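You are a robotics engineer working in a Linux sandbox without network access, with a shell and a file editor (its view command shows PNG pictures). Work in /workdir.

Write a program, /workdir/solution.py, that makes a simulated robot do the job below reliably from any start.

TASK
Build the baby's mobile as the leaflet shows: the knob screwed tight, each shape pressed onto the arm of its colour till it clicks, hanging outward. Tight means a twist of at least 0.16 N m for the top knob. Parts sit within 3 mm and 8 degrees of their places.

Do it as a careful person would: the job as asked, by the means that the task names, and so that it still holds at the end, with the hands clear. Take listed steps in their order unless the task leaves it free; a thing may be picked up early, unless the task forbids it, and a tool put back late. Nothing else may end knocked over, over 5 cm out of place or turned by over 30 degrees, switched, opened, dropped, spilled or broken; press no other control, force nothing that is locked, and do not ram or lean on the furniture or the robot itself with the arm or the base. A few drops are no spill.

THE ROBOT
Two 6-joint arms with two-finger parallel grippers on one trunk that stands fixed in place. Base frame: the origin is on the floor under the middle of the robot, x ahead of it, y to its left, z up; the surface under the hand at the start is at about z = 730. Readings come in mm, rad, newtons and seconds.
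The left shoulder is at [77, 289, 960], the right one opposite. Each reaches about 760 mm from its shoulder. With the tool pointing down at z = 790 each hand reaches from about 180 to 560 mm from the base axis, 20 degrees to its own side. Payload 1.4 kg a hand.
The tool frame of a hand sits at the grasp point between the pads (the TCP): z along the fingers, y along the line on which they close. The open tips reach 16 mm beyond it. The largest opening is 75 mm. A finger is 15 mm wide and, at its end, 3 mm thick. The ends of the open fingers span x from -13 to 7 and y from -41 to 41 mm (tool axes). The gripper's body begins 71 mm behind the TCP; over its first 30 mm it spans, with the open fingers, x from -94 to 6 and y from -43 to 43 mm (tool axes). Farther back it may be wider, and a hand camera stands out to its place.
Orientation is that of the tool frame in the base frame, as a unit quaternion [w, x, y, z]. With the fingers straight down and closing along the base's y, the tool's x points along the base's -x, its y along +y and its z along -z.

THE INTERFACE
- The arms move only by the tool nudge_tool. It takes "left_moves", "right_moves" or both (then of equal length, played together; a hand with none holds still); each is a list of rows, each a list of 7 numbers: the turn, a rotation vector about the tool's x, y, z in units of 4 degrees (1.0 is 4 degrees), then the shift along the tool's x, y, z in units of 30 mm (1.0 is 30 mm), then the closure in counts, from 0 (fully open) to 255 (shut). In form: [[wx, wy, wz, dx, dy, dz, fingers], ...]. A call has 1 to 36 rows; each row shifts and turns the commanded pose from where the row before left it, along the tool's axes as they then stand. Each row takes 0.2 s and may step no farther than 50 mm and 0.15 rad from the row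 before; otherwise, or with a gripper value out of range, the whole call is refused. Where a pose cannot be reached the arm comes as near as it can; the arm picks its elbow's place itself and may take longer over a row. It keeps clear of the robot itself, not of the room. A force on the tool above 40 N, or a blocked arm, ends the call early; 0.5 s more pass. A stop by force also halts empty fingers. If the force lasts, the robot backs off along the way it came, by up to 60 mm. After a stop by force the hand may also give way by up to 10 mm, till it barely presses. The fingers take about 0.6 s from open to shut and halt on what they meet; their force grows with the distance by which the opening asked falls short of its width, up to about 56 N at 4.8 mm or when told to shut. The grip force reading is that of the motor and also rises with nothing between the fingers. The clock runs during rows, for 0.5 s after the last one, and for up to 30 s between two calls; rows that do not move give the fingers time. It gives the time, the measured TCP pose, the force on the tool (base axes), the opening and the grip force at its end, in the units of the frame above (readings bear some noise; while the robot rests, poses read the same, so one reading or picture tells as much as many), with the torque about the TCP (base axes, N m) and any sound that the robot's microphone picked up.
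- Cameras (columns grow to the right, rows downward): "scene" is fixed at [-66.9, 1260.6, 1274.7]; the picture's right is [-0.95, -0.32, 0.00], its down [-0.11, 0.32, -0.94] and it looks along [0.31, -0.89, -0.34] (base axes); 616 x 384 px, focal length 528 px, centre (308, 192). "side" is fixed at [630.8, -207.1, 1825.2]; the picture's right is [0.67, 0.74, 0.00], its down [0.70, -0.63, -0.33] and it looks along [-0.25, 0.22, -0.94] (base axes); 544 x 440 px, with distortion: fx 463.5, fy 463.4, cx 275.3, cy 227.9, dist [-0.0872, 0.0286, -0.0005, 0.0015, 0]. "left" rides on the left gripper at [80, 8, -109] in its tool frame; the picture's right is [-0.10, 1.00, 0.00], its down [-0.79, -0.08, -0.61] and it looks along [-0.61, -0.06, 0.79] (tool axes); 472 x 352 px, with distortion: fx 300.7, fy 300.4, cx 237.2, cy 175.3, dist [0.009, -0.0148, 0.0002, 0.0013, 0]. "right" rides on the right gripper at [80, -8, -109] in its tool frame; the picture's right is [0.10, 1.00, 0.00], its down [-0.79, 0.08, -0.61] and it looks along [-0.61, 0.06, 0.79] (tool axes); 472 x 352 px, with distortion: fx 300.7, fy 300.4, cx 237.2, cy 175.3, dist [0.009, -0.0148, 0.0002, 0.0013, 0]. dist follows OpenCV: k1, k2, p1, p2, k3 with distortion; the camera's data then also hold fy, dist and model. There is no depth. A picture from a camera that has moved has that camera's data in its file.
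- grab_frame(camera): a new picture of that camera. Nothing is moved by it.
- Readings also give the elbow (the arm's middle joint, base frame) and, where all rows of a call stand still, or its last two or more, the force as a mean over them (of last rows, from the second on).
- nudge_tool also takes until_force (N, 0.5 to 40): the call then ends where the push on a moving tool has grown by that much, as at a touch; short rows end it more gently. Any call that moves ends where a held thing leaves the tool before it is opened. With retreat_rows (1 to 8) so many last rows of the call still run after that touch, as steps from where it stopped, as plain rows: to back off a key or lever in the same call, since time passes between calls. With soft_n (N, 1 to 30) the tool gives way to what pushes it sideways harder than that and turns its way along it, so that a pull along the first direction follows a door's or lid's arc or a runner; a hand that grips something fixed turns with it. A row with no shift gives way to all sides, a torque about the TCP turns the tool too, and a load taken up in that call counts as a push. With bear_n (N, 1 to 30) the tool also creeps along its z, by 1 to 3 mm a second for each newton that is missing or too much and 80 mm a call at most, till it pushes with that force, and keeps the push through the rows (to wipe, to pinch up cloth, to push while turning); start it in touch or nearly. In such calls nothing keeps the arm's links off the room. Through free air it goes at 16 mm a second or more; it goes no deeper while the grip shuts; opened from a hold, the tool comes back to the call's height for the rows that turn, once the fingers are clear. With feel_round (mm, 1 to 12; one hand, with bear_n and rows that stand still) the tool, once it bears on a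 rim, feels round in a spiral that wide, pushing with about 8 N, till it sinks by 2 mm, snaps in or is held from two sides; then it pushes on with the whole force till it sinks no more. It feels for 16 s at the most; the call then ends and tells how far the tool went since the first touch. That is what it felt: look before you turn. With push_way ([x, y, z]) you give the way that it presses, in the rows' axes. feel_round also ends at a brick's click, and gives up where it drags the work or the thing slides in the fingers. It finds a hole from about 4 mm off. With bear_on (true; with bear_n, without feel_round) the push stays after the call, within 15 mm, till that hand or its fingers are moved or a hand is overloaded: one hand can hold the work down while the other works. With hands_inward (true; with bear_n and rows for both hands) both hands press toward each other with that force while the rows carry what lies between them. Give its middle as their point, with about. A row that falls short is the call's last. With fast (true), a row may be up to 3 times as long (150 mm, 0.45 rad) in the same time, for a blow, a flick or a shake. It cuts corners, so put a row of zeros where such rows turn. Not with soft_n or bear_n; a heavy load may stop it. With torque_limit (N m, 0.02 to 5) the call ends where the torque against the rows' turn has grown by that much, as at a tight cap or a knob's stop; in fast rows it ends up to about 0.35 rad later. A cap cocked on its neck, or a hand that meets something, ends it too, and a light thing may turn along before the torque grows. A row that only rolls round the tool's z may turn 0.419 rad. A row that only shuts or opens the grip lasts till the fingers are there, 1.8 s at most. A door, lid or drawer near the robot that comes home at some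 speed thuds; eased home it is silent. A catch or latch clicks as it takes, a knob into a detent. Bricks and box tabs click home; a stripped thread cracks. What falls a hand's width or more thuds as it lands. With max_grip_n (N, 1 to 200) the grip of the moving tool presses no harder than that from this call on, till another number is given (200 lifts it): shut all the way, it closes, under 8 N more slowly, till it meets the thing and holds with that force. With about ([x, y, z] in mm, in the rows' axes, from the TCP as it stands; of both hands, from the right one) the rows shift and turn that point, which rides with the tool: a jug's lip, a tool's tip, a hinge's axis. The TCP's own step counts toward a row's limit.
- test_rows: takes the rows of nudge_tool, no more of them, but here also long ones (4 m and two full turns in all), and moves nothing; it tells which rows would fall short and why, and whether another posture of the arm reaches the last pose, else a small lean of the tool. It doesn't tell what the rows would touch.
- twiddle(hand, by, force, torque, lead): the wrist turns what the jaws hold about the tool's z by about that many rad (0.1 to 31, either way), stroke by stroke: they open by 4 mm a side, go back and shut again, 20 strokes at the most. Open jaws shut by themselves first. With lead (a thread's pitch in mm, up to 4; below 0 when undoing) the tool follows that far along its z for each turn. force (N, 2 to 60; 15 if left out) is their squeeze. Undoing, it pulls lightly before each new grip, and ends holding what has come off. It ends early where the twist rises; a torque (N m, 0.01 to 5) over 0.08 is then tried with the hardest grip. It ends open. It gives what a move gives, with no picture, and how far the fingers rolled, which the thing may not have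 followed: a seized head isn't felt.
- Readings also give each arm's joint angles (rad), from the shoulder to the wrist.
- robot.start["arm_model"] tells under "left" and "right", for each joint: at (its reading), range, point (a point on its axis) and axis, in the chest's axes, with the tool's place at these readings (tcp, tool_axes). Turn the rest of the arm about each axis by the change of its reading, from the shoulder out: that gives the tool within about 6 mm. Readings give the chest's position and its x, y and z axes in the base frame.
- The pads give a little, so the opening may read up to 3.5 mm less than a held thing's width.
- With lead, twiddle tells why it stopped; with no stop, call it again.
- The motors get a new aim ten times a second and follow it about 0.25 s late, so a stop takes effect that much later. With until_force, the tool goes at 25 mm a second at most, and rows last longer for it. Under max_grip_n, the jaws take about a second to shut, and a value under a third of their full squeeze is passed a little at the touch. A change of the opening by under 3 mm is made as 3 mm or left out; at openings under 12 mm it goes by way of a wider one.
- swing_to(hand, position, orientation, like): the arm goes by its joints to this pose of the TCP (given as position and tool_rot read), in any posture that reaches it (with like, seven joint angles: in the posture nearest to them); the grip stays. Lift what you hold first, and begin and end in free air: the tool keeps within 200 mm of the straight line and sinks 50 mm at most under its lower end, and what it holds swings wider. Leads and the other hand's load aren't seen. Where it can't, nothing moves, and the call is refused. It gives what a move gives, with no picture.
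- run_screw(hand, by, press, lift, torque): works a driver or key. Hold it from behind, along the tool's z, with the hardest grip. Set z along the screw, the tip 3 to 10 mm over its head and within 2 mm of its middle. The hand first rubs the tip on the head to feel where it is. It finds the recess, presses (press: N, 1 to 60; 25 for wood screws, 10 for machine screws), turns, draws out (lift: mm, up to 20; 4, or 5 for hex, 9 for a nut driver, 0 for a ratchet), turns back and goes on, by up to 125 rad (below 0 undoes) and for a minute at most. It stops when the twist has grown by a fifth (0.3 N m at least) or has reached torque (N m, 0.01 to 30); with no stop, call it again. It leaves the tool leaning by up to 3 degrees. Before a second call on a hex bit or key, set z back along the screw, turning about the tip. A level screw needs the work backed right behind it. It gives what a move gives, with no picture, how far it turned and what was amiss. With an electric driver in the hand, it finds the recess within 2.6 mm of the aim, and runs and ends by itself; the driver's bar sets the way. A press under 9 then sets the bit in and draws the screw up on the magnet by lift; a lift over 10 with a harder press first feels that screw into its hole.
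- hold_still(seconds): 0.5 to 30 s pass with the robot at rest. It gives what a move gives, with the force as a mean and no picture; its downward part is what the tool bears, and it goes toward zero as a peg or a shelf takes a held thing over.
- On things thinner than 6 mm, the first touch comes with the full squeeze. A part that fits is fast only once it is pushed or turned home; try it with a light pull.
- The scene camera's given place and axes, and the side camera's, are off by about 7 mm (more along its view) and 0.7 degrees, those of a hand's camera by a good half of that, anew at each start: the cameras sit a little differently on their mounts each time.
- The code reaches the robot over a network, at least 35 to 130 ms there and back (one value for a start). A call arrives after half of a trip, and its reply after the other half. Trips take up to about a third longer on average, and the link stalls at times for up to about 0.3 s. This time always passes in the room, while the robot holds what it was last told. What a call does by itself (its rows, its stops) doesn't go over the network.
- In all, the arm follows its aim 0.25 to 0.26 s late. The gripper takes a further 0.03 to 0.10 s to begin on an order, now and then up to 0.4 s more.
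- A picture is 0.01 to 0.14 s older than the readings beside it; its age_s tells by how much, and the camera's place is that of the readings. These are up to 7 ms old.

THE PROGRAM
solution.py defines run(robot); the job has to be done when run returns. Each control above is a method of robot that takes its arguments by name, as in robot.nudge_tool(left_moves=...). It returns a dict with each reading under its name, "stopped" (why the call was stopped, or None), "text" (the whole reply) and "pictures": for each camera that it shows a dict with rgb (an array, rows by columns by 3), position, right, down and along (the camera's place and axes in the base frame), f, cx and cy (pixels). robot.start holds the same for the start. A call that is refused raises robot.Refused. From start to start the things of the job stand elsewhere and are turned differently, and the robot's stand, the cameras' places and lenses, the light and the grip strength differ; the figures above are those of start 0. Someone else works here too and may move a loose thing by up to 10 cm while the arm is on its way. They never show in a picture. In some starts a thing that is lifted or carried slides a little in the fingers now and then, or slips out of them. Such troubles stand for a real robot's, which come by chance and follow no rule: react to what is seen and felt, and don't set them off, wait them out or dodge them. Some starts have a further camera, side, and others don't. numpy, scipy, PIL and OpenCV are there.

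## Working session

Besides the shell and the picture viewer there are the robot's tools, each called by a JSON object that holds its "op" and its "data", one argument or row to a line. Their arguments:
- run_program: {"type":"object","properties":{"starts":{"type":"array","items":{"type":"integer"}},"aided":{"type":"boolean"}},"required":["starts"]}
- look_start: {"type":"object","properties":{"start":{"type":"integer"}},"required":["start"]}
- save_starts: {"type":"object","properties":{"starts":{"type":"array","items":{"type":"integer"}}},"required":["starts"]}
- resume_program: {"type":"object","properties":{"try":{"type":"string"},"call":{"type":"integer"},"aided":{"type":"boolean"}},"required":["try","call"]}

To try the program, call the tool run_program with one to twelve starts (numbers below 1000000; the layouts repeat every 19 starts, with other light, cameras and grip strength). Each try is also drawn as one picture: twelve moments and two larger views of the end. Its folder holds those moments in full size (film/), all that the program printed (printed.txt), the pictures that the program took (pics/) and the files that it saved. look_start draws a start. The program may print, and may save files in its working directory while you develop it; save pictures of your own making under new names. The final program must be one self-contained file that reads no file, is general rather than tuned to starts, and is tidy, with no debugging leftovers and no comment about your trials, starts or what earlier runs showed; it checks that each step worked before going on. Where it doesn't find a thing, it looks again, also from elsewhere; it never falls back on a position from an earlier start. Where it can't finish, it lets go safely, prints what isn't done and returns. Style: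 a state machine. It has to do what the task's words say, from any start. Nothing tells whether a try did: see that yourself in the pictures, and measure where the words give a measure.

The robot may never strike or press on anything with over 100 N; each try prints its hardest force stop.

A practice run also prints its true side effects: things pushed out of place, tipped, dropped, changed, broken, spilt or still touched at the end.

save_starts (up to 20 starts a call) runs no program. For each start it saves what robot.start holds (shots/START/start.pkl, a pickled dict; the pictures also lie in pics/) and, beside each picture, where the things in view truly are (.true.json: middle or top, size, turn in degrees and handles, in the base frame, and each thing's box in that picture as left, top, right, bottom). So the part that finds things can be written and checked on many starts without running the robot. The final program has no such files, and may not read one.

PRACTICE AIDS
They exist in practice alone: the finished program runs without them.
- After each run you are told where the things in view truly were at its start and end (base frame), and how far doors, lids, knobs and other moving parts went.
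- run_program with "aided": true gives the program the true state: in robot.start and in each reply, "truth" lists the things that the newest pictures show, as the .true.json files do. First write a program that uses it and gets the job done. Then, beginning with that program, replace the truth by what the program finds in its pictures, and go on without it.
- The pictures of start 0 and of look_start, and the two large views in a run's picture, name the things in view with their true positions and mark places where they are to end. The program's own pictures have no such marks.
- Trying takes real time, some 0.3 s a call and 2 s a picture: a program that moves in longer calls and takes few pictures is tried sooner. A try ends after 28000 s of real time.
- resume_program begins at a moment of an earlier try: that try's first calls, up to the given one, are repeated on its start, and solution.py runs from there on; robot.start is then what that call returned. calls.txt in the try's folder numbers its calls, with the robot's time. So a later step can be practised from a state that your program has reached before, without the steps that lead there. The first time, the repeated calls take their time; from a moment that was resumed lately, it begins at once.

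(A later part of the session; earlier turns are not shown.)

```bash
cd /workdir; cat src/f_plan.py
```

```text
# ---------------------------------------------------------------------------------------------------------------------
# Keeping clear

STAND = np.array([-300.0, -460.0, 790.0]), np.array([165.0, 460.0, 858.0])
LEVERS = np.array([700, 700, 520, 320, 260, 170])  # how far a joint may move any point of the arm, for each rad
POLE = np.array([(-44.0, 0.0, z) for z in range(880, 1300, 45)]), np.full(10, 46.0)
FAR, HEAP_RADIUS, SHOULDER_RADIUS, BODY_MARGIN = 60.0, 110.0, 62.0, 8.0


class Pieces:
    """A union of convex pieces, each given by its corners."""

    def __init__(self, pieces):
        planes = [np.unique(ConvexHull(corners).equations.round(3), axis=0) for corners in pieces]
        self.corners, self.planes = np.concatenate(pieces), np.concatenate(planes)
        self.starts = np.cumsum([0] + [len(each) for each in planes[:-1]])

    def distance(self, points):
        return np.maximum.reduceat(self.planes[:, :3] @ points.T + self.planes[:, 3:], self.starts).min(0)


def build_gripper():
    sections = finger_sections(0, 1)
    sections[-1][:, 2] = FINGER_REACH
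    root = np.concatenate([sections[0], sections[0] - (0, 0, 14), sections[1]])
    finger = Pieces([np.concatenate(sections[2:]), np.concatenate(sections[1:3]) - (3, 0, 0), root])
    camera = put(frame((66, 0, -114), LEFT * 38 * DEGREE), box(-13, 13, -19, 19, -13, 13))
    body = [box(-95, 7, -44, 44, -109, -70), put(shift(-44), cylinder(31, -200, -90, 8)), camera,
            box(-20, 66, -12, 12, -126, -110)]
    return finger, Pieces([solid[0] for solid in body])


FINGER_PIECES, BODY_PIECES = build_gripper()


def finger_distance(points, opening):
    """How far points of the tool frame are from the fingers."""
    return FINGER_PIECES.distance(np.column_stack([points[:, 0], np.abs(points[:, 1]) - opening / 2, points[:, 2]]))


def gripper_distance(points, opening):
    return np.minimum(finger_distance(points, opening), BODY_PIECES.distance(points) - BODY_MARGIN)


def gripper_corners(opening):
    finger = FINGER_PIECES.corners + (0, opening / 2, 0)
    return np.concatenate([finger, finger * (1, -1, 1), BODY_PIECES.corners])


GRIPPER_BALLS = np.array([(0, 18, 8, 22), (0, -18, 8, 22), (-15, 0, -35, 40), (-44, 0, -85, 62), (-44, 0, -165, 52),
                          (66, 0, -114, 34)], float)


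def link_balls(points, axes, sign):
    """Centres of balls that cover an arm from its shoulder to its wrist, and their radii."""
    lines = [np.linspace(points[k], points[k + 1], count, endpoint=False) for k, count in ((1, 5), (2, 6), (3, 2))]
    centres = np.vstack(lines + [points[4], points[4] + 55 * sign * axes[4]])
    return centres, np.array([55.0] * 9 + [48.0] * 2 + [42.0] * 4)


def arms_gap(world, joints):
    """Roughly how far the two arms are apart, each at the readings given for its side."""
    balls = []
    for side, sign in SIDES.items():
        points, axes, tool = world.chain(side, joints[side])
        links = np.column_stack(link_balls(points, axes, sign))
        balls.append(np.vstack([links, np.column_stack([carried(tool, GRIPPER_BALLS[:, :3]), GRIPPER_BALLS[:, 3]])]))
    return (norm(balls[0][:, None, :3] - balls[1][:, :3], axis=2) - balls[0][:, 3:] - balls[1][:, 3]).min()


class Obstacles:
    """All that one arm has to keep clear of, with what it holds; poses may put things elsewhere, or nowhere."""

    def __init__(self, world, side, poses=None, other_arm=True):
        self.world, self.side = world, side
        poses = {name: world.pose(name) for name in world.things()} | (poses or {})
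        clouds, balls = [np.zeros((1, 3))], [POLE]
        for centre in world.clutter:
            room = [norm(world.middle(name) - centre) - 75 for name in PARTS if world.loose(name)]
            balls.append((centre[None], [min(room + [HEAP_RADIUS])]))
        for name, pose in poses.items():
            holder = world.parent[world.root(name)] if name in world else None
            if pose is not None and holder != side and (other_arm or holder is None):
                shell = MODELS[name].shell
                clouds.append(carried(pose, shell[shell[:, 2] > 1] if name == "board" else shell))
        held = [carried(world.relative(side, name), MODELS[name].shell[::len(MODELS[name].shell) // 250 + 1])
                for name in world.things() if world.parent[world.root(name)] == side]
        self.load = np.concatenate(held) if held else None
        if other_arm:
            other = OTHER[side]
            points, axes, tool = world.chain(other, world.joints[other])
            clouds.append(carried(tool, gripper_model(round(world.opening[other])).shell))
            balls += [link_balls(points, axes, SIDES[other]),
                      (carried(tool, np.array([(66.0, 0, -114), (20, 0, -118), (-82, 0, -100)])), np.array([24.0, 20, 25]))]
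        self.points = np.concatenate(clouds)
        self.tree = cKDTree(self.points)
        self.centres, self.radii = (np.concatenate(column) for column in zip(*balls))

    def off_ground(self, points):
        return points[:, 2] - self.world.ground(points)

    def off_fixed(self, points):
        """Distance from the robot's stand, from clutter and from the other arm's links."""
        stand = norm(np.maximum(np.maximum(STAND[0] - points, points - STAND[1]), 0), axis=1)
        return np.minimum(stand, (norm(points[:, None] - self.centres, axis=2) - self.radii).min(1))

    def roomy(self, tools):
        """A quick and rough test of many poses of the tool: whether the gripper may be clear there."""
        centres = (GRIPPER_BALLS[:, :3] @ tools[:, :3, :3].transpose(0, 2, 1) + tools[:, None, :3, 3]).reshape(-1, 3)
        room = np.minimum(self.tree.query(centres, distance_upper_bound=70)[0], self.off_ground(centres))
        return (np.minimum(room, self.off_fixed(centres)).reshape(-1, len(GRIPPER_BALLS)) > GRIPPER_BALLS[:, 3]).all(1)

    def gaps(self, joints, opening, tool=None):
        """The least gaps of the gripper to the ground, of the gripper to things, of the rest of the arm and of its load."""
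        points, axes, at_joints = self.world.chain(self.side, joints)
        tool = at_joints if tool is None else tool
        corners = carried(tool, gripper_corners(opening))
        near = carried(inverse(tool), self.points)
        near = near[(np.abs(near - (-8, 0, -92)) < np.array([92, 65, 108]) + FAR / 2 + BODY_MARGIN).all(1)]
        gripper = min(gripper_distance(near, opening).min(initial=FAR / 2),
                      (gripper_distance(carried(inverse(tool), self.centres), opening) - self.radii).min())
        centres, radii = link_balls(points, axes, SIDES[self.side])
        links = np.minimum(self.tree.query(centres, distance_upper_bound=120)[0], self.off_ground(centres))
        links = np.minimum(links, self.off_fixed(centres)) - radii
        shoulder = np.vstack([centres[:4], points[0] - 60 * UP])
        own = gripper_distance(carried(inverse(tool), shoulder), opening).min() - SHOULDER_RADIUS
        rest, load = min(links[1:].min(), self.off_fixed(corners).min(), own), FAR
        if self.load is not None:
            held = carried(tool, self.load)
            load = min(self.tree.query(held, distance_upper_bound=FAR)[0].min(), self.off_ground(held).min(),
                       self.off_fixed(held).min(), norm(held[::5, None] - shoulder, axis=2).min() - SHOULDER_RADIUS)
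        return np.array([self.off_ground(corners).min(), gripper, rest, load])

    def spare(self, joints, opening, margins):
        """By how much the gaps exceed these margins."""
        return (self.gaps(joints, opening) - margins).min() if leeway(joints) > -0.03 else -FAR

    def free(self, start, end, opening, margins):
        """Whether the joints can go straight from start to end."""
        length, done = LEVERS @ np.abs(end - start) + 1e-6, 0.0
        while done < length:
            spare = self.spare(start + (end - start) * done / length, opening, margins)
            if spare < 0:
                return False
            done += 1.6 * (spare + max(2.0, 0.7 * margins.min()))
        return True

    def route(self, start, end, opening, margin=14.0):
        """Waypoints in joint space from start to end, or None. Two trees grow toward each other, then get pruned."""
        margins = np.minimum(margin, np.minimum(self.gaps(start, opening), self.gaps(end, opening)) - 1)
        if self.free(start, end, opening, margins):
            return [start, end]
        trees = [[[start]], [[end]]]
        for attempt in range(700):
            growing, other = trees[attempt % 2], trees[1 - attempt % 2]
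            aim = start + (end - start) * RANDOM.uniform(-0.1, 1.1) + (0, -0.25, -0.1, 0.2, 0, 0)
            aim = np.clip(aim + RANDOM.normal(0, 0.15 + attempt % 260 / 400, 6), LOWEST + 0.05, HIGHEST - 0.05)
            branch = min(growing, key=lambda path: LEVERS @ np.abs(path[-1] - aim))
            for part in (1, 0.4, 0.15):
                tip = branch[-1] + part * (aim - branch[-1])
                if self.spare(tip, opening, margins) > 0 and self.free(tip, branch[-1], opening, margins):
                    growing.append(branch + [tip])
                    partner = min(other, key=lambda path: LEVERS @ np.abs(path[-1] - tip))
                    if self.free(tip, partner[-1], opening, margins):
                        path = growing[-1] + partner[::-1]
                        return self.pruned(path if attempt % 2 == 0 else path[::-1], opening, margins)
                    break
        return None

    def pruned(self, path, opening, margins):
        for _ in range(2):
            fine = np.concatenate([np.linspace(a, b, 3, endpoint=False) for a, b in zip(path, path[1:])] + [path[-1:]])
            path, k = [fine[0]], 0
            while k < len(fine) - 1:
                k = next((j for j in range(len(fine) - 1, k + 1, -1) if self.free(fine[k], fine[j], opening, margins)), k + 1)
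                path.append(fine[k])
            path = path[::-1]
        return path


# ---------------------------------------------------------------------------------------------------------------------
# Grasps

# A pinch is a frame with its y along the fingers' line. Only with a firm one can a part be put on its seat. Its skew
# tells how far the part lies toward the tip of one finger.
Pinch = namedtuple("Pinch", "pose width cost firm skew", defaults=(0.0, True, 0.0))
Grasps = namedtuple("Grasps", "tools widths points costs firm")
FINGER_PLAY = 5.0  # how far each finger stands off a thing before and after it is gripped
# Where on the pads the pinched point may lie (x and z in the tool frame), and a cost.
PAD_POINTS = [(0, 7, 0), (0, 10, 0.1), (0.5, 12.5, 0.2), (3, 9, 0.3), (3, 12.5, 0.4), (-2.5, 12.5, 0.4)]


def kind(name):
    return "arm" if name in ARMS else "shape" if name in SHAPES else name


def plate_pinches(shape):
    """Pinches across a shape's plate whose width hardly changes if the fingers are a little off."""
    corners = np.array(plate_outline(shape))
    outline = np.linspace(corners, np.roll(corners, 1, 0), 20).reshape(-1, 2)
    outline = np.column_stack([np.full(len(outline), PLATE_X), outline])
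    for azimuth in range(0, 360, 15):
        pose = frame(outline.mean(0)) @ spin(AHEAD, azimuth)
        _, along, aside = carried(inverse(pose), outline).T
        for offset in (0, -4, 4, -8, 8):
            bands = [along[np.abs(aside - offset - error) < 6.5] for error in (-2.5, 0, 2.5)]
            before, (low, high), after = np.array([(band.min(), band.max()) for band in bands])
            if np.abs(after - before).max() < 2.2:
                for tilt in (0, -12, 12):
                    middle = pose @ shift(0, (low + high) / 2, offset) @ spin(UP, tilt)
                    yield Pinch(middle, high - low + abs(tilt) / 30, 0.5 + abs(tilt) / 60, False, abs(tilt) * (high - low) / 115)
                break


def pinches_of(name):
    def level(point, azimuths, *rest):
        return [Pinch(frame(point) @ spin(UP, azimuth - 90), *rest) for azimuth in azimuths]

    if name == "mast":
        return [pinch for z in (70, 95, 120, 145) for width, start, cost in ((20.1, 0, 0), (23.2, 30, 0.3))
                for pinch in level((0, 0, z), range(start, 360, 60), width, cost + abs(z - 95) / 80)]
    if name in ARMS:
        bar = [pinch for x in (34, -34, 60, -60, 85, -85)
               for pinch in level((x, 0, 6), (90, 270), 17.8, abs(x) / 85, abs(x) < 40)]
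        return level((0, 0, 6), (60, 120, 240, 300), 32.4) + bar
    if name in SHAPES:
        cap = [pinch for turn in (0, -20, 20, -40, 40) for pinch in level((0, 0, 9), (90 + turn, 270 + turn), 18, abs(turn) / 60)]
        ends = [Pinch(shift(z=CAP_HEIGHT / 2) @ spin(AHEAD, turn), CAP_HEIGHT, 0.5, False) for turn in (-90, 90)]
        stem = [pinch for z in (0, -10, -20) for turn, width in ((0, 5.6), (-22, 7.6), (22, 7.6))
                for pinch in level((PLATE_X, 0, z), (90 + turn, 270 + turn), width, 0.5 + abs(turn) / 30, False)]
        return cap + ends + stem + list(plate_pinches(name))
    height, width = {"foot": (36, 44.4), "disc": (5.5, 52), "knob": (12, 29.2)}[name]
    return level((0, 0, height), range(0, 360, 15), width)


def off_bar(name, tool, width):
    """How far the fingers that hold a shape stay from the bar under its cap, which would take the push meant for it."""
    edges = np.array([(x, y, 0) for x in range(-30, 11, 2) for y in (-9, 9)] + [(10, y, 0) for y in range(-8, 9, 2)])
    return finger_distance(carried(inverse(tool), edges), width - 3).min() if name in SHAPES else FAR


@lru_cache(maxsize=None)
def grasps_of(name):
    """The tool's poses in the part's frame at which only the pads touch it."""
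    shell, found = MODELS[name].shell[::2], []
    for pinch in pinches_of(name):
        for pitch in range(0, 360, 10):
            for x, z, pad_cost in PAD_POINTS if pinch.firm else ((0, 10, 0), (0.5, 13, 0.15), (0.5, 15.5, 0.6)):
                tool = pinch.pose @ spin(LEFT, pitch) @ shift(-x, 0, pinch.skew - z)
                near = carried(inverse(tool), shell)
                if BODY_PIECES.distance(near[::3]).min() > 6 and all(
                        finger_distance(near, pinch.width + extra).min() > 0.3 for extra in (1.6, 2 * FINGER_PLAY)):
                    firm = pinch.firm and off_bar(name, tool, pinch.width) > 2.8
                    found.append((tool, pinch.width, pinch.pose[:3, 3], pinch.cost + pad_cost, firm))
    return Grasps(*(np.array(column) for column in zip(*found)))


def posture_cost(joints):
    """Grows as the joints near their limits; infinite beyond them."""
    room = leeway(joints)
    return np.where(room > 0.05, 0.08 / np.maximum(room, 0.05), np.inf)


def tilt_cost(name, tools, seated):
    """How little these poses of the tool suit a part that lies about, or one that is on its seat."""
    lean = np.arccos(np.clip(-tools[:, 2, 2], -1, 1))
    if name == "knob" and seated:
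        # A lean toward the camera's side brings the wrist near the thread's axis, which allows long strokes.
        return np.where((tools[:, 2, 0] < 0.01) & (lean < 0.8), 2 * np.abs(lean - 0.35), np.inf)
    return lean ** 2 * (0.15 if seated and kind(name) in ("mast", "shape") else 0.7)


# ---------------------------------------------------------------------------------------------------------------------
# Where the parts go

SIXTHS = [spin(UP, 60 * k) for k in range(6)]
STACK_TOP = MAST_SHOULDER + DISC_HEIGHT + 3 * ARM_HEIGHT
THREAD_START = STUD_TOP - 4.5
LIFT = 35.0
# A part's pose on its parent, and how far above that it first meets the guide and is clear of all.
Seat = namedtuple("Seat", "parent pose entry rise")
Place = namedtuple("Place", "pose rise seat", defaults=(LIFT, None))


def seats_of(world, name):
    if name == "mast":
        return [Seat("foot", shift(z=BOSS_TOP - SOCKET_DEPTH) @ turn, SOCKET_DEPTH, SOCKET_DEPTH + 15) for turn in SIXTHS]
    if name == "knob":
        return [Seat("mast", shift(z=THREAD_START) @ spin(UP, yaw), 4.5, 16) for yaw in range(0, 360, 45)]
    if name in SHAPES:
        arm = next(arm for arm in ARMS if SHAPES[name] in ARMS[arm])
        return [Seat(arm, spin(UP, 180 * ARMS[arm].index(SHAPES[name])) @ shift(PIN_RADIUS, 0, BAR_TOP), PIN_TOP - BAR_TOP, 22)]
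    height, turns = MAST_SHOULDER, SIXTHS
    if name in ARMS:
        level = list(ARMS).index(name)
        height += DISC_HEIGHT + level * ARM_HEIGHT
        if level:
            turns = [SIXTHS[(round(yaw_of(world.value[list(ARMS)[0]]) / 60) + level) % 6]]
    return [Seat("mast", shift(z=height) @ turn, SPIGOT_TOP - height, STUD_TOP - height + 12) for turn in turns]


def goals_of(world, name):
    return [Place(world.pose(seat.parent) @ seat.pose, seat.rise, seat) for seat in seats_of(world, name)]


CELL = 5.0
FLOOR_PLAN = np.stack(np.meshgrid(np.arange(100, 900, CELL), np.arange(-800, 800, CELL), [BOARD_Z], indexing="ij"), -1)[:, :, 0]


def off_edge(world, points):
    """How far inside the board's edge points lie."""
    return (BOARD_HALF - np.abs(carried(inverse(world.pose("board")), points)[..., :2])).min(-1)


def off_things(world, names, points):
    """How far points are from these things, as seen from above."""
    shells = [carried(world.pose(name), MODELS[name].shell) for name in names if name in world]
    shells = np.concatenate([shell[shell[:, 2] > BOARD_Z + 1] if name == "board" else shell
                             for name, shell in zip(names, shells)] + [np.zeros((1, 3))])
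    return cKDTree(shells[:, :2]).query(points[..., :2], distance_upper_bound=300)[0]


def crowding(world, name, sites):
    """By how much a loose part is too near each site: for the foot to stand there, or for a hand to take the part."""
    reach = {"mast": 0, "disc": 110}.get(name, 175)
    distance = norm((sites - world.pose(name)[:3, 3])[..., :2], axis=-1)
    return np.maximum(FOOT_RADIUS + 14 - off_things(world, [name], sites), reach - distance)


def choose_site(world):
    """A place for the foot that both hands reach well, and from which few parts have to be cleared."""
    sites = FLOOR_PLAN[(FLOOR_PLAN[..., 0] >= 305) & (off_edge(world, FLOOR_PLAN) > FOOT_RADIUS - 10)]
    left, right = (norm((sites - shoulder)[:, :2], axis=1) for shoulder in SHOULDERS.values())
    cost = 1.5 * np.maximum(0, left - 355) + np.maximum(0, right - 420)
    cost += 3 * np.maximum(0, 175 - off_things(world, ["board"], sites))
    for name in PARTS[1:]:
        if name in world:
            too_near = crowding(world, name, sites)
            cost += 100 * (too_near > -4) + 0.3 * np.clip(too_near + 25, 0, 25)
    return sites[cost.argmin()]


def resting_places(world, name, site, rests, count=200):
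    """Some poses in which a part can be put down on the board, each with a cost that grows as it gets hemmed in."""
    others = [other for other in world.things() if world.root(other) != name]
    room = np.minimum(off_things(world, others, FLOOR_PLAN), 30 + 3 * (off_edge(world, FLOOR_PLAN) - 12))
    room = np.minimum(room, norm((FLOOR_PLAN - site)[..., :2], axis=-1) - (FOOT_RADIUS if name == "mast" else 140))
    spots = FLOOR_PLAN[::3, ::3][(room[::3, ::3] > 20) & (FLOOR_PLAN[::3, ::3, 0] > 230)]
    model, found = MODELS[name], []
    for rest in [rest for rest in rests if not lies_oddly(name, rest)] or rests:
        centre = carried(rest, model.mass_centre)
        change = 0.6 * (rest[2, :3] @ world.pose(name)[2, :3] < 0.9 and name != "mast")
        for yaw in range(0, 360, 20) if centre[2] < 25 or len(rests) == 1 else ():
            pose = spin(UP, yaw) @ shift(-centre[0], -centre[1]) @ rest
            cells = ((spots[:, None] + carried(pose, model.cloud[:60]) - FLOOR_PLAN[0, 0])[..., :2] / CELL).round().astype(int)
            least = room[cells[..., 0].clip(0, len(room) - 1), cells[..., 1].clip(0, room.shape[1] - 1)].min(1)
            for k in np.flatnonzero(least > 13):
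                cost = change + 14 / min(least[k], 60) + norm(spots[k, :2] - (350, 0)) / 900
                found.append((cost + RANDOM.uniform(0, 1.5), cost, spots[k], pose))
    return [(cost, Place(frame(spot) @ pose)) for _, cost, spot, pose in sorted(found, key=lambda entry: entry[0])[:count]]


# ---------------------------------------------------------------------------------------------------------------------
# Choosing a hand and a grasp

Transfer = namedtuple("Transfer", "side grasp width point firm goal cost")
BACK_OFF = 45.0  # how far along its fingers a hand comes in to a grasp, and leaves it
GRASP_GAPS = np.array([0.3, 1.5, 8, -FAR])
DETOUR_COST = 1.5
STROKE_STEP = 7.5  # degrees
PAD = np.array([-1.0, 0, 8])  # the middle of the pads in the tool frame


class Planner:
    """Plans how a part gets from where it is to one of some places. If it is held, its grasp is the only one."""

    def __init__(self, world, name, held_by=None, shunned=()):
        self.world, self.name, self.start = world, name, Place(world.pose(name))
        self.grasps, self.sides, self.margins = grasps_of(name), list(SIDES), GRASP_GAPS
        if held_by:
            tool = inverse(world.value[name])
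            only = tool, held_by.width, held_by.point, 0.0, held_by.firm and off_bar(name, tool, held_by.width) > 0.7
            self.grasps = Grasps(*(np.array([entry]) for entry in only))
            self.start, self.sides, self.margins = None, [held_by.side], GRASP_GAPS - 1.5
        gone = dict.fromkeys([name] + world.children(name))
        self.obstacles = {side: Obstacles(world, side, gone, other_arm=False) for side in self.sides}
        self.extras = {side: self.grasps.costs + sum(self.likeness(earlier) for earlier in shunned if earlier.side == side)
                       for side in self.sides}
        self.known = {}

    def likeness(self, transfer):
        return np.exp(-(norm(self.grasps.tools[:, :3, :3] - transfer.grasp[:3, :3], axis=(1, 2)) / 0.6) ** 2)

    def costs(self, side, place):
        """For each grasp, how awkward it is at a place, by the arm's reach and the ground, till clear tells more."""
        if place is None:
            return np.zeros(1)
        key = side, place.pose.tobytes()
            tools = place.pose @ self.grasps.tools
            lowest = (tools[:, 2, :3] @ gripper_corners(0).T).min(1) + tools[:, 2, 3]
            lowest -= np.abs(tools[:, 2, 1]) * (self.grasps.widths / 2 + FINGER_PLAY)
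            above = lowest - self.world.ground(carried(place.pose, MODELS[self.name].cloud[:60])).max()
            cost = np.select([above > 1.6, above > 0.3, above > -10], [0, 0.2, 1], np.inf)
            cost += tilt_cost(self.name, tools, place.seat) + np.where(self.grasps.firm | (not place.seat), 0, np.inf)
            tools = tools[np.isfinite(cost)]
            ways = [tools, shift(z=place.rise + 5) @ tools, tools @ shift(z=-BACK_OFF)]
            if self.name == "knob" and place.seat:
                ways += [turned(tools, spin(UP, -degrees), place.pose[:3, 3]) for degrees in (45, 90)]
            cost[np.isfinite(cost)] += posture_cost(self.world.rough_joints(side, np.stack(ways))).max(0)
            self.known[key] = cost, set()
        return self.known[key][0]

    def clear(self, side, place, k):
        """Whether a grasp's cost is final. If not, it is raised as the hand is hemmed in there, on its way in or up."""
        costs = self.costs(side, place)
        if place is None or k in self.known[side, place.pose.tobytes()][1]:
            return True
        self.known[side, place.pose.tobytes()][1].add(k)
        tool, opening = place.pose @ self.grasps.tools[k], self.grasps.widths[k] + 2 * FINGER_PLAY
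        ways = [way for part in (1, 0.3, 0.65) for way in (tool @ shift(z=-part * BACK_OFF), shift(z=part * place.rise) @ tool)]
        least = FAR
        for each in [tool] + ways:
            gaps = self.obstacles[side].gaps(self.world.rough_joints(side, each), opening, each) - self.margins
            if not gaps.min() >= 0:
                costs[k] = np.inf
                return False
            least = min(least, gaps[1], gaps[2])
        costs[k] += max(0, 1 - least / 4)
        return least >= 4

    def estimate(self, start, goals):
        """The best transfer as far as is known: its cost, hand, goal and grasp."""
        options = [(self.extras[side] + self.costs(side, start) + self.costs(side, goal), side, goal)
                   for side in self.sides for goal in goals]
        costs, side, goal = min(options, key=lambda option: option[0].min())
        return costs.min(), side, goal, costs.argmin()

    def transfer(self, start, goals, dearest=np.inf):
        while True:
            cost, side, goal, k = self.estimate(start, goals)
            if cost >= dearest:
                return None
            if self.clear(side, start, k) and self.clear(side, goal, k):
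                tool, width, point, _, firm = (column[k] for column in self.grasps)
                return Transfer(side, tool, width, point, firm, goal, cost)

    def detour(self, rests, goals, dearest=np.inf):
        """The transfer to the resting place from which the part goes on best, or, with no goals, to the best one."""
        def bound(cost, place):
            return cost + self.estimate(self.start, [place])[0] + (self.estimate(place, goals)[0] if goals else 0)

        queue = sorted(((bound(*rest), k) for k, rest in enumerate(rests)), reverse=True)
        best = None
        for _ in range(150):
            if not queue or queue[-1][0] >= dearest - 0.2:
                break
            k = queue.pop()[1]
            cost, place = rests[k]
            first = bound(cost, place) < dearest and self.transfer(self.start, [place], dearest - cost)
            second = first and goals and self.transfer(place, goals, dearest - cost - first.cost)
            if second or (first and not goals):
                dearest = cost + first.cost + (second.cost if second else 0)
                best = first._replace(cost=dearest)
        return best

    def as_held(self):
        """The pose in which a held part, turned as it is, has come down to the plane z = 0, or its fingers have."""
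        pose, corners = self.world.pose(self.name), gripper_corners(self.grasps.widths[0] + 2 * FINGER_PLAY)
        points = np.concatenate([MODELS[self.name].verts, carried(self.grasps.tools[0], corners)])
        return shift(z=1 - carried(pose, points)[:, 2].min()) @ pose

    def plan(self, goals, site):
        """The next transfer on the way to one of the goals, or None. With no goals, the part is just put aside."""
        direct = self.transfer(self.start, goals) if goals else None
        if (goals and self.name == "foot") or (direct and (self.start is None or direct.cost < 4)):
            return direct
        rests = resting_places(self.world, self.name, site, MODELS[self.name].rests())
        if self.start is None:
            return self.detour(rests, []) or self.detour(resting_places(self.world, self.name, site, [self.as_held()]), [])
        return self.detour(rests, goals, direct.cost - DETOUR_COST if direct else np.inf) or direct


def moved_foot(world, pose):
    """The world as it would be with the foot, and all that is on it, at another pose."""
    trial = copy.copy(world)
    trial.value = world.value | {"foot": pose}
    return trial


def plan_shapes(world, names, shunned):
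    """How far to turn the mobile first, and the shape and transfer that come next; None if there is no way."""
    def plans(turn, names, dearest):
        trial, found = moved_foot(world, world.pose("foot") @ spin(UP, -turn)), {}
        for name in names:
            planner, goals = Planner(trial, name, shunned=shunned[name]), goals_of(trial, name)
            found[name] = planner.transfer(planner.start, goals, dearest) if dearest else planner.plan(goals, site)
        return {name: plan for name, plan in found.items() if plan}

    site = world.pose("foot")[:3, 3]
    for some, dearest, step in [(names, 2.0, 20), (names, 3.5, 20)] + [([name], None, 60) for name in names]:
        options = [plans(0, some, dearest)]
        if not options[0]:
            options += [plans(turn, some, dearest) for turn in range(step, 360, step)]
        worth = np.array([sum(1 / (1 + plan.cost) for plan in option.values()) for option in options])
        # A turn that suits its neighbours too is safe from a few degrees of error.
        k = np.argmax(np.where(worth > 0, 2 * worth + np.roll(worth, 1) + np.roll(worth, -1), 0))
        if options[k]:
            return wrapped(step * k), *min(options[k].items(), key=lambda item: item[1].cost)
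    return None


def stroke_from(world, side, axis, tool, degrees=200):
    """The tool's poses as it turns clockwise about a frame's z, by these degrees or as far as the arm can follow."""
    angles = np.copysign(STROKE_STEP, degrees) * np.arange(round(abs(degrees) / STROKE_STEP) + 1)
    tools = axis @ np.array([spin(UP, -angle) for angle in angles]) @ inverse(axis) @ tool
    joints = world.rough_joints(side, np.stack([tools, tools @ shift(z=-BACK_OFF / 2)]))
    smooth = np.abs(np.diff(joints[0], axis=0, prepend=joints[0, :1])).max(1) < 0.35
    return tools[np.cumprod((leeway(joints).min(0) > 0.09) & smooth) > 0]


def plan_stroke(world, centre, azimuths, degrees=200):
    """The hand that gets farthest in a stroke about a frame's z, and its pose with the pads on the frame's origin."""
    options = []
    for side in SIDES:
        for lean in (0, 10, 20, 30):
            for azimuth in azimuths:
                tool = centre @ spin(UP, azimuth) @ spin(LEFT, 180 - lean) @ frame(-PAD)
                stroke = stroke_from(world, side, centre, tool, degrees)
                room = leeway(world.rough_joints(side, stroke)).min(initial=0.5)
                options.append((len(stroke) - abs(lean - 15) / 20 + 4 * room, side, tool))
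    return max(options, key=lambda option: option[0])[1:]
```

```bash
cd /workdir; cat src/b_kin.py src/d_est.py; sed -n 95,234p src/c_mesh.py
```

```text
# ---------------------------------------------------------------------------------------------------------------------
# The arms

SIDES = {"left": 1, "right": -1}
OTHER = {"left": "right", "right": "left"}
SHOULDERS = {side: np.array([60.0, 300.0 * sign, 960.0]) for side, sign in SIDES.items()}
SHOULDER_OFFSET, UPPER_ARM, FOREARM, ELBOW_KINK, WRIST_LINK = 20.0, 264.0, np.hypot(60, 245), np.arctan2(60, 245), 74.0
WRIST_TO_TCP = np.array([44.0, 0.0, 166.3])
LINK_MASSES = np.array([1.4, 1.0, 0.47, 0.4, 0.6])
# The elbow stops short of its full stretch, where the force reading is of no use.
LOWEST = np.array([-2.0, -1.3, 0.5, -1.536, 0.035, -2.059])
HIGHEST = np.array([2.0, 2.05, 2.95, 1.536, 3.107, 2.059])
FULL_OPENING = 75.0


def arm_chain(side, joints):
    """A point on each joint's axis, the axes, and the tool's pose."""
    sign = SIDES[side]
    out = np.array([np.cos(joints[0]), -sign * np.sin(joints[0]), 0])
    across = np.array([-out[1], out[0], 0])
    pitch = joints[1] + joints[2] + joints[3]
    angles = np.array([joints[1], joints[1] + joints[2] - ELBOW_KINK, pitch, pitch + np.pi / 2])
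    upper, fore, link, swivel = np.sin(angles)[:, None] * out + np.cos(angles)[:, None] * UP
    steps = [SHOULDERS[side], SHOULDER_OFFSET * out, UPPER_ARM * upper, FOREARM * fore, WRIST_LINK * link, 0 * UP]
    points = np.cumsum(steps, 0)
    z = link * np.sin(joints[4]) - sign * across * np.cos(joints[4])
    y = across * np.sin(joints[4]) + sign * link * np.cos(joints[4])
    cos, sin = np.cos(joints[5]), sign * np.sin(joints[5])
    turn = np.stack([swivel * cos - y * sin, y * cos + swivel * sin, z], 1)
    axes = np.array([-sign * UP, across, across, across, -sign * swivel, -sign * z])
    return points, axes, frame(points[5] + turn @ WRIST_TO_TCP, turn)


def tool_pose(side, joints):
    return arm_chain(side, joints)[2]


def arm_joints(side, poses):
    """The joint angles for one pose of the tool or for an array of them; NaN where it is out of reach."""
    sign = SIDES[side]
    x, z = poses[..., :3, 0], poses[..., :3, 2]
    wrist = poses[..., :3, 3] - poses[..., :3, :3] @ WRIST_TO_TCP - SHOULDERS[side]
    heading = np.arctan2(wrist[..., 1], wrist[..., 0])
    cos, sin = np.cos(heading), np.sin(heading)
    pitch = np.arctan2(z[..., 0] * cos + z[..., 1] * sin, z[..., 2]) % (2 * np.pi)
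    swivel = np.stack([np.cos(pitch) * cos, np.cos(pitch) * sin, -np.sin(pitch)], -1)
    sideways = np.arccos(np.clip(sign * (z[..., 0] * sin - z[..., 1] * cos), -1, 1))
    roll = np.arctan2(-sign * np.sum(np.cross(z, swivel) * x, -1), np.sum(swivel * x, -1))
    out = np.hypot(wrist[..., 0], wrist[..., 1]) - SHOULDER_OFFSET - WRIST_LINK * np.sin(pitch)
    up = wrist[..., 2] - WRIST_LINK * np.cos(pitch)
    bend = (out ** 2 + up ** 2 - UPPER_ARM ** 2 - FOREARM ** 2) / (2 * UPPER_ARM * FOREARM)
    bend = np.arccos(np.where(np.abs(bend) < 1, bend, np.nan))
    lean = np.arctan2(out, up) - np.arctan2(FOREARM * np.sin(bend), UPPER_ARM + FOREARM * np.cos(bend))
    return np.stack([-sign * heading, lean, bend + ELBOW_KINK, pitch - lean - bend - ELBOW_KINK, sideways, roll], -1)


def leeway(joints):
    """How far the joints are from their nearest limit; below zero if they are beyond it."""
    return np.nan_to_num(np.minimum(joints - LOWEST, HIGHEST - joints).min(-1), nan=-1.0)


def weight_torques(side, joints):
    """The torques (N m) of the arm's own weight about its joints."""
    points, axes, tool = arm_chain(side, joints)
    centres = np.vstack([(points[1:4] + points[2:5]) / 2, points[4], points[4] + 70 * tool[:3, 2]])
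    beyond = np.triu(np.ones((6, 5)), -1) * LINK_MASSES
    moment = beyond @ centres - beyond.sum(1)[:, None] * points
    return 9.81e-3 * (moment[:, 0] * axes[:, 1] - moment[:, 1] * axes[:, 0])


def camera_mount(side):
    """The pose of a hand's camera in the tool frame, as built."""
    sign = SIDES[side]
    axes = np.array([[-0.0975 * sign, 0.9952, 0], [-0.7873, -0.077 * sign, -0.6118], [-0.609, -0.0595 * sign, 0.791]])
    return frame((80, 7.65 * sign, -109), Rotation.from_matrix(axes.T).as_matrix())


# ---------------------------------------------------------------------------------------------------------------------
# What is known: a Kalman filter over the things' poses and the arms' errors

BASE_ERROR = np.diag(np.array([14, 4, 6, 0.3 * DEGREE, 0.5 * DEGREE, 0.3 * DEGREE]) ** 2)
JOINT_ERROR = np.diag((np.array([0.7, 0.9, 1.2, 2.3, 2.3, 2.3]) * DEGREE) ** 2)
SLACK = spread(0.7, 0.7, 0.14, 0.14)
PLAY = spread(0.2, 0.2, 0.05, 0.05)


class World:
    """Each entry of the state has six numbers: a twist on a pose, or an amount for each joint of an arm.

    A thing's pose is kept relative to its parent: None for the room, a side for a hand, or another thing. An arm's
    true pose follows from its readings by the errors of its base, its joints' offsets, their sag under weight and a
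    slack that stands for all the rest and is forgotten as the arm moves on.
    """

    def __init__(self):
        errors = [(side, error) for side in SIDES for error in ("base", "offset", "sag", "slack", "camera")]
        self.slot = {key: slice(6 * k, 6 * k + 6) for k, key in enumerate(errors + list(MODELS))}
        self.cov = np.zeros((6 * len(self.slot),) * 2)
        self.value, self.parent, self.joints, self.opening = {}, {}, {}, {}
        self.clutter, self.best_view, self.balance = [], {}, dict.fromkeys(SIDES, np.ones(3, np.float32))
        self.hints = {name: [] for name in PARTS}  # where a part that isn't known may be
        self.sure = set()  # the parts that have had a close look since they were last moved
        for side in SIDES:
            self.reset((side, "base"), frame((0, 0, -2.5), LEFT * -0.7 * DEGREE), BASE_ERROR)
            self.reset((side, "offset"), np.zeros(6), JOINT_ERROR)
            self.reset((side, "sag"), np.array([0, 0.03, 0.06, 0.5, 1.1, 0]) * DEGREE,
                       np.diag((np.array([0, 0.04, 0.1, 0.4, 0.5, 0]) * DEGREE) ** 2))
            self.reset((side, "slack"), np.eye(4), SLACK)
            self.reset((side, "camera"), camera_mount(side), spread(2.6, 5, 0.3, 0.3))
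            self.parent[side, "camera"] = side

    def __contains__(self, name):
        return name in self.parent

    def things(self):
        return [name for name in MODELS if name in self]

    def children(self, parent):
        return [name for name in self.things() if self.parent[name] == parent]

    def loose(self, name):
        """Whether a part is known to lie or hang about by itself."""
        return name in PARTS and name in self and self.parent[name] is None and not self.children(name)

    def mobile(self):
        """The foot and all that is built on it."""
        return [name for name in self.things() if self.root(name) == "foot"]

    def built_in(self, name):
        return name in self and self.parent[name] in MODELS

    def middle(self, name):
        return carried(self.pose(name), MODELS[name].middle)

    def root(self, name):
        """The thing that this one is built on, or itself."""
        return self.root(self.parent[name]) if self.parent[name] in MODELS else name

    def reset(self, key, value, cov):
        slot = self.slot[key]
        self.value[key] = value
        self.cov[slot], self.cov[:, slot] = 0, 0
        self.cov[slot, slot] = cov

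    def add(self, name, parent, pose, cov):
        self.parent[name], self.best_view[name], self.hints[name] = parent, 0, []
        self.sure.discard(name)
        self.reset(name, pose, cov)

    def forget(self, name):
        for child in self.children(name):
            self.forget(child)
        if name in self:
            self.hints[name] = [np.append(self.pose(name)[:2, 3], BOARD_Z)] * 3
            self.sure.discard(name)
            del self.parent[name]

    def loosen(self, key, cov):
        self.cov[self.slot[key], self.slot[key]] += cov

    def distrust(self, side):
        self.loosen((side, "base"), 0.2 * BASE_ERROR)
        self.loosen((side, "offset"), 0.2 * JOINT_ERROR)

    def read(self, side, joints, opening):
        """Takes in an arm's new readings."""
        travel = norm(joints - self.joints.get(side, joints))
        self.joints[side], self.opening[side] = joints, opening
        if travel > 0.002:
            key, kept = (side, "slack"), np.exp(-travel / 0.7)
            self.value[key] = untwist(kept * twist(self.value[key]))
            self.cov[self.slot[key]] *= kept
            self.cov[:, self.slot[key]] *= kept
            self.loosen(key, (1 - kept ** 2) * SLACK + min(1.0, travel / 0.03) * PLAY)

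    def base(self, side):
        return frame(SHOULDERS[side]) @ self.value[side, "base"] @ frame(-SHOULDERS[side])

    def bend(self, side, joints):
        return self.value[side, "offset"] + self.value[side, "sag"] * weight_torques(side, joints)

    def joints_for(self, side, pose):
        """The readings at which the tool truly has this pose."""
        true = arm_joints(side, inverse(self.base(side)) @ pose @ inverse(self.value[side, "slack"]))
        return true - self.bend(side, true - self.value[side, "offset"])

    def rough_joints(self, side, poses):
        """As joints_for, for an array of poses and to within a degree."""
        return arm_joints(side, inverse(self.base(side)) @ poses) - self.bend(side, self.joints[side])

    def chain(self, side, joints):
        """Where the joints and the tool truly are at these readings."""
        base = self.base(side)
        points, axes, tool = arm_chain(side, joints + self.bend(side, joints))
        return carried(base, points), axes @ base[:3, :3].T, base @ tool @ self.value[side, "slack"]

    def pose(self, key):
        if key is None:
            return np.eye(4)
        if key in SIDES:
            return self.chain(key, self.joints[key])[2]
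        return self.pose(self.parent[key]) @ self.value[key]

    def relative(self, viewer, key):
        return inverse(self.pose(viewer)) @ self.pose(key)

    def slope(self, key):
        """How the pose of a thing, a tool or a camera changes with the state, as a twist in its own frame."""
        slope = np.zeros((6, len(self.cov)))
        if key in SIDES:
            points, axes, tool = self.chain(key, self.joints[key])
            by_joint = adjoint(inverse(tool)) @ np.hstack([np.cross(points, axes), axes]).T
            slope[:, self.slot[key, "base"]] = adjoint(inverse(tool) @ self.base(key) @ frame(SHOULDERS[key]))
            slope[:, self.slot[key, "offset"]] = by_joint
            slope[:, self.slot[key, "sag"]] = by_joint * weight_torques(key, self.joints[key])
            slope[:, self.slot[key, "slack"]] = np.eye(6)
        elif key is not None:
            slope = adjoint(inverse(self.value[key])) @ self.slope(self.parent[key])
            slope[:, self.slot[key]] = np.eye(6)
        return slope

    def relative_slope(self, viewer, key):
        return self.slope(key) - adjoint(self.relative(key, viewer)) @ self.slope(viewer)

    def doubt(self, viewer, key):
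        """The covariance of one pose as seen from another."""
        slope = self.relative_slope(viewer, key)
        return slope @ self.cov @ slope.T

    def attach(self, name, parent, cov):
        """From now on the thing moves with another parent; cov tells how far it may have shifted in the change."""
        slope, pose, slot = self.relative_slope(parent, name), self.relative(parent, name), self.slot[name]
        self.cov[slot] = slope @ self.cov
        self.cov[:, slot] = self.cov @ slope.T
        self.parent[name], self.value[name] = parent, pose
        self.sure.discard(name)
        self.loosen(name, cov)

    def observe(self, viewer, key, pose, information, gradient=np.zeros(6)):
        """Takes in a measurement of one pose as seen from another: the Hessian and gradient of its cost near pose."""
        before, change = dict(self.value), np.zeros(len(self.cov))
        for _ in range(3):
            slope = self.relative_slope(viewer, key)
            reach = self.cov @ slope.T
            gain = reach @ np.linalg.inv(np.eye(6) + information @ slope @ reach)
            change = -gain @ (gradient + information @ (between(pose, self.relative(viewer, key)) - slope @ change))
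            for entry, value in before.items():
                step = change[self.slot[entry]]
                self.value[entry] = value + step if value.ndim == 1 else value @ untwist(step)
        self.cov -= gain @ information @ reach.T
        self.cov = (self.cov + self.cov.T) / 2

    def rest(self, name):
        """Takes in that a thing stands level on the ground."""
        pose = self.pose(name)
        level = turned(pose, swing(pose[:3, 2], UP))
        level[2, 3] = self.ground(pose[:3, 3])
        self.observe(None, name, level, np.linalg.inv(spread(1000, 0.3, 0.15, 1000)))

    def touch_ground(self, name):
        """Takes in that a thing that lies about neither sinks into the ground nor floats just over it."""
        for _ in range(2):
            pose, shell = self.pose(name), MODELS[name].shell
            points = carried(pose, shell)
            most, least = (points[:, 2] - self.ground(points, margin) for margin in (-4, 4))
            heights = most if most.min() < -1 else least if 2 < least.min() < 12 else None
            if heights is not None:
                slope = np.append(pose[2, :3], np.cross(shell[heights.argmin()], pose[2, :3]))
                self.observe(None, name, pose, np.outer(slope, slope), slope * heights.min())

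    def ground(self, points, margin=0):
        """The height of the board, taken to be wider by a margin, or of the table under each point."""
        if "board" not in self:
            return np.full(points.shape[:-1], BOARD_Z)
        on_board = (np.abs(carried(inverse(self.value["board"]), points)[..., :2]) < BOARD_HALF + margin).all(-1)
        return np.where(on_board, BOARD_Z, TABLE_Z)


        self.shell = np.concatenate([self.cloud, self.points[self.sharp], self.verts])

    def sample_edges(self, spacing):
        owner = {(face[i - 1], face[i]): k for k, face in enumerate(self.faces.tolist()) for i in range(3)}
        edges = np.array([(i, j, k, owner[j, i]) for (i, j), k in owner.items() if i < j])
        flatness = np.sum(self.normals[edges[:, 2]] * self.normals[edges[:, 3]], 1)
        edges, flatness = edges[flatness < 0.9999], flatness[flatness < 0.9999]
        along = self.verts[edges[:, 1]] - self.verts[edges[:, 0]]
        length = norm(along, axis=1)
        count = np.maximum(1, np.round(length / spacing)).astype(int)
        index = np.repeat(np.arange(len(edges)), count)
        part = np.concatenate([(np.arange(n) + 0.5) / n for n in count])
        self.points = self.verts[edges[index, 0]] + along[index] * part[:, None]
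        self.steps = (along / count[:, None])[index]
        self.sides = edges[index, 2:]
        self.sharp = flatness[index] < 0.8

    @lru_cache(maxsize=None)
    def rests(self):
        """The poses in which the model lies steadily on the plane z = 0."""
        hull, found = ConvexHull(self.verts), []
        heights = -(hull.equations[:, :3] @ self.mass_centre + hull.equations[:, 3])
        for k in np.argsort(heights):
            down = hull.equations[k, :3]
            pose = shift(z=-hull.equations[k, 3]) @ swing(down, -UP)
            points, centre = carried(pose, self.verts), carried(pose, self.mass_centre)
            footprint = cv2.convexHull(points[points[:, 2] < 0.3, :2].astype(np.float32))
            alike = (abs(down[2] + other[2, 2]) < 0.1 if self.yaw_period < 360 else down @ other[2, :3] < -0.98
                     for other in found)
            steady = cv2.pointPolygonTest(footprint, centre[:2].tolist(), True) > 0.05 * heights[k]
            if steady and not any(alike) and not (self.reversible and down[2] > 0.9):
                found.append(pose)
        return found


def first_hit(rays, verts, faces):
    """For rays (x / z, y / z) and a mesh in a camera's frame, the depth at which each ray meets it, or infinity."""
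    a, b, c = verts[faces].transpose(1, 0, 2)
    sides = np.stack([np.cross(b, c), np.cross(c, a), np.cross(a, b)])
    volume = np.sum(a * sides[0], 1)
    front = (volume < -1e-9) & (np.maximum(np.maximum(a[:, 2], b[:, 2]), c[:, 2]) > 0)
    if not front.any():
        return np.full(len(rays), np.inf)
    weights = np.column_stack([rays, np.ones(len(rays))]) @ (sides[:, front] / volume[front, None]).transpose(0, 2, 1)
    return 1 / np.maximum(np.where(weights.min(0) >= 0, weights.sum(0), 0).max(1), 1e-12)


# ---------------------------------------------------------------------------------------------------------------------
# The things

COLOURS = ["dark", "green", "wood", "white", "pink", "red", "orange", "yellow", "teal", "blue", "purple", "steel"]
TABLE_Z, BOARD_Z = 730.0, 739.0
BOARD_HALF = np.array([460.0, 170.0])
POSTS = [(x, y) for x in (215, 300, 385) for y in (-35, 95)]
POST_HEIGHT, LEAFLET_LEAN = 85.0, spin(LEFT, 27)
FOOT_RADIUS, BOSS_RADIUS, BOSS_TOP, SOCKET_DEPTH = 62.0, 22.2, 42.0, 30.0
MAST_SHOULDER, SPIGOT_TOP, STUD_TOP = 160.0, 196.0, 210.0
DISC_HEIGHT, ARM_HEIGHT, BAR_TOP, PIN_RADIUS, PIN_TOP = 8.0, 10.0, 9.5, 105.0, 19.2
KNOB_HEIGHT, CAP_RADIUS, CAP_HEIGHT, PLATE_X = 25.0, 9.0, 12.5, 19.0
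# The arms from the lowest to the highest, each with its colours toward +x and -x, and its yaw in degrees.
ARMS = {"yellow/blue arm": ("yellow", "blue", 180), "pink/teal arm": ("pink", "teal", 240),
        "orange/purple arm": ("orange", "purple", 300)}
SHAPES = {"cloud": "blue", "fish": "teal", "moon": "purple", "star": "yellow", "heart": "pink", "sun": "orange"}
PARTS = ["foot", "mast", "disc", *ARMS, "knob", *SHAPES]


def arc(radius, start, end, count, centre=(0, -53.9)):
    angle = np.linspace(start, end, count) * DEGREE
    return np.column_stack([radius * np.cos(angle), radius * np.sin(angle)]) + centre


def plate_outline(shape):
    """The outline of a shape's plate in y and z, with the origin in the mouth of its cap."""
    if shape in ("star", "sun"):
        points, outer, inner = (5, 27.6, 13.8) if shape == "star" else (10, 26.7, 20.0)
        return arc(np.tile([outer, inner], points), 90, 450 - 180 / points, 2 * points)
    if shape == "heart":
        t = np.arange(28) * 2 * np.pi / 28
        rise = 13 * np.cos(t) - 5 * np.cos(2 * t) - 2 * np.cos(3 * t) - np.cos(4 * t)
        return np.column_stack([26.2 * np.sin(t) ** 3, 1.61 * rise - 49.8])
    if shape == "moon":
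        return np.concatenate([arc(25.8, 55.3, 304.7, 17, (-0.2, -53.9)), arc(21.2, 252, 108, 9, (14.4, -53.9))])
    if shape == "cloud":
        half = np.array([(3.5, -31.8), (7.5, -33.1), (12.8, -38.5), (17.6, -40.7), (22.4, -44.4), (27.1, -50.0),
                         (27.9, -57.0), (24.1, -62.8), (16.3, -64.6)])
        return np.concatenate([half, half[::-1] * (-1, 1)])
    return [(27.7, -49.2), (21.1, -39.9), (10.8, -34.9), (-3.0, -34.1), (-15.2, -46.0), (-27.7, -37.4), (-27.7, -60.1),
            (-15.1, -52.1), (-2.6, -62.5), (10.9, -63.1), (21.3, -57.5)]


def build_models():
    foot = [ring(48, z, radius) for z, radius in ((1.6, 62), (23, 62), (25.6, 59.5), (25.8, 22), (41, 22), (42, 21))]
    socket = [ring(48, z, flats=flats) for z, flats in ((42, 23.5), (39.6, 20.7), (1.6, 20.7))]
    mast = [ring(6, z, flats=flats) for z, flats in ((0, 20.1), (160, 20.1), (160, 14.1), (196, 14.1))]
    disc = [ring(36, 0, 26), ring(36, 8, 26), ring(36, 8, flats=14.4), ring(36, 0, flats=14.4)]
    hub = [ring(6, z, flats=flats) for z, flats in ((0, 32.4), (10, 32.4), (10, 14.4), (0, 14.4))]
    knob = [ring(24, z, radius) for z, radius in ((0, 11.1), (4.8, 14.5), (19, 14.5), (25, 10.1))]
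    posts = [(put(shift(x, y), solid), "wood") for x, y in POSTS
             for solid in (cylinder(9, 0, POST_HEIGHT), cylinder(2.4, POST_HEIGHT, 96, 6))]
    models = {
        "board": Model([(box(-456, 456, -166, 166, -0.1, 0), "green")] + posts, 8),
        "leaflet": Model([(put(LEAFLET_LEAN, box(0, 2, -210, 210, 0, 297)), "white")], 10),
        "foot": Model([(loft(*foot, *socket, hollow=True), "white"), (cylinder(59.5, 0, 1.6, 24), "dark")], 6, 15, 60,
                      (0, 0, 0, 0, 0, 0.52)),
        "mast": Model([(loft(*mast), "wood"), (cylinder(2.5, 196, STUD_TOP), "steel")], 3, np.inf, 60, (0, 0, 30, 0, 0, 0)),
        "disc": Model([(loft(*disc, hollow=True), "white")], 3.5, 15, 60, (0, 0, 0, 0, 0, 0.52), True),
        "knob": Model([(loft(*knob), "red")], 3, 0, 15)}
    for name, (ahead, behind, _) in ARMS.items():
        bars = [(box(16.2, 115, -8.9, 8.9, 0.5, 9.5), ahead), (box(-115, -16.2, -8.9, 8.9, 0.5, 9.5), behind)]
        pins = [(put(shift(x), cylinder(2.7, 9.5, PIN_TOP)), "wood") for x in (PIN_RADIUS, -PIN_RADIUS)]
        models[name] = Model(bars + [(loft(*hub, hollow=True), "wood")] + pins, 3, slide=(20, 0, 0, 0, 0, 0))
    upright = frame(turn=[[0, 0, 1], [1, 0, 0], [0, 1, 0]])
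    for name, colour in SHAPES.items():
        solids = [cylinder(CAP_RADIUS, 0, CAP_HEIGHT, 18), box(7, 22.7, -3.9, 3.9, 5.6, 11.9),
                  box(15.8, 22.2, -2.8, 2.8, -45.6, 6), put(upright, prism(plate_outline(name), 15.3, 22.8))]
        models[name] = Model([(solid, colour) for solid in solids], 2)
    return models


MODELS = build_models()
# Sections through a finger from its root to its tip: z, the x of its back and front, the y of its inside and outside.
FINGER = [(-57.8, -95.8, 7.8, 2.0, 23.5), (-50, -66.8, 6.3, 2.4, 22.7), (-19.6, -36.6, 6.5, 1.1, 10.2),
          (-12.7, -29.2, 6.2, 0.7, 7.5), (2.2, -16.4, 6.2, 0.0, 4.6), (14.2, -5.0, 5.8, 0.0, 2.8)]
FINGER_REACH = 16.0


def finger_sections(opening, sign):
    sections = [np.array([(back, inner, z), (front, inner, z), (front, outer, z), (back, outer, z)])
                for z, back, front, inner, outer in FINGER]
    return [((section + (0, opening / 2, 0)) * (1, sign, 1))[::sign] for section in sections]


@lru_cache(maxsize=None)
def gripper_model(opening):
    """What a camera sees of a gripper whose fingers are this far apart."""
    fingers = [loft(*finger_sections(opening, sign)) for sign in (1, -1)]
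    body = [box(-95, 10, -50, 50, -90, -64), put(shift(-44), cylinder(30, -200, -90, 8))]
    return Model([(solid, "dark") for solid in fingers + body], 3)
```

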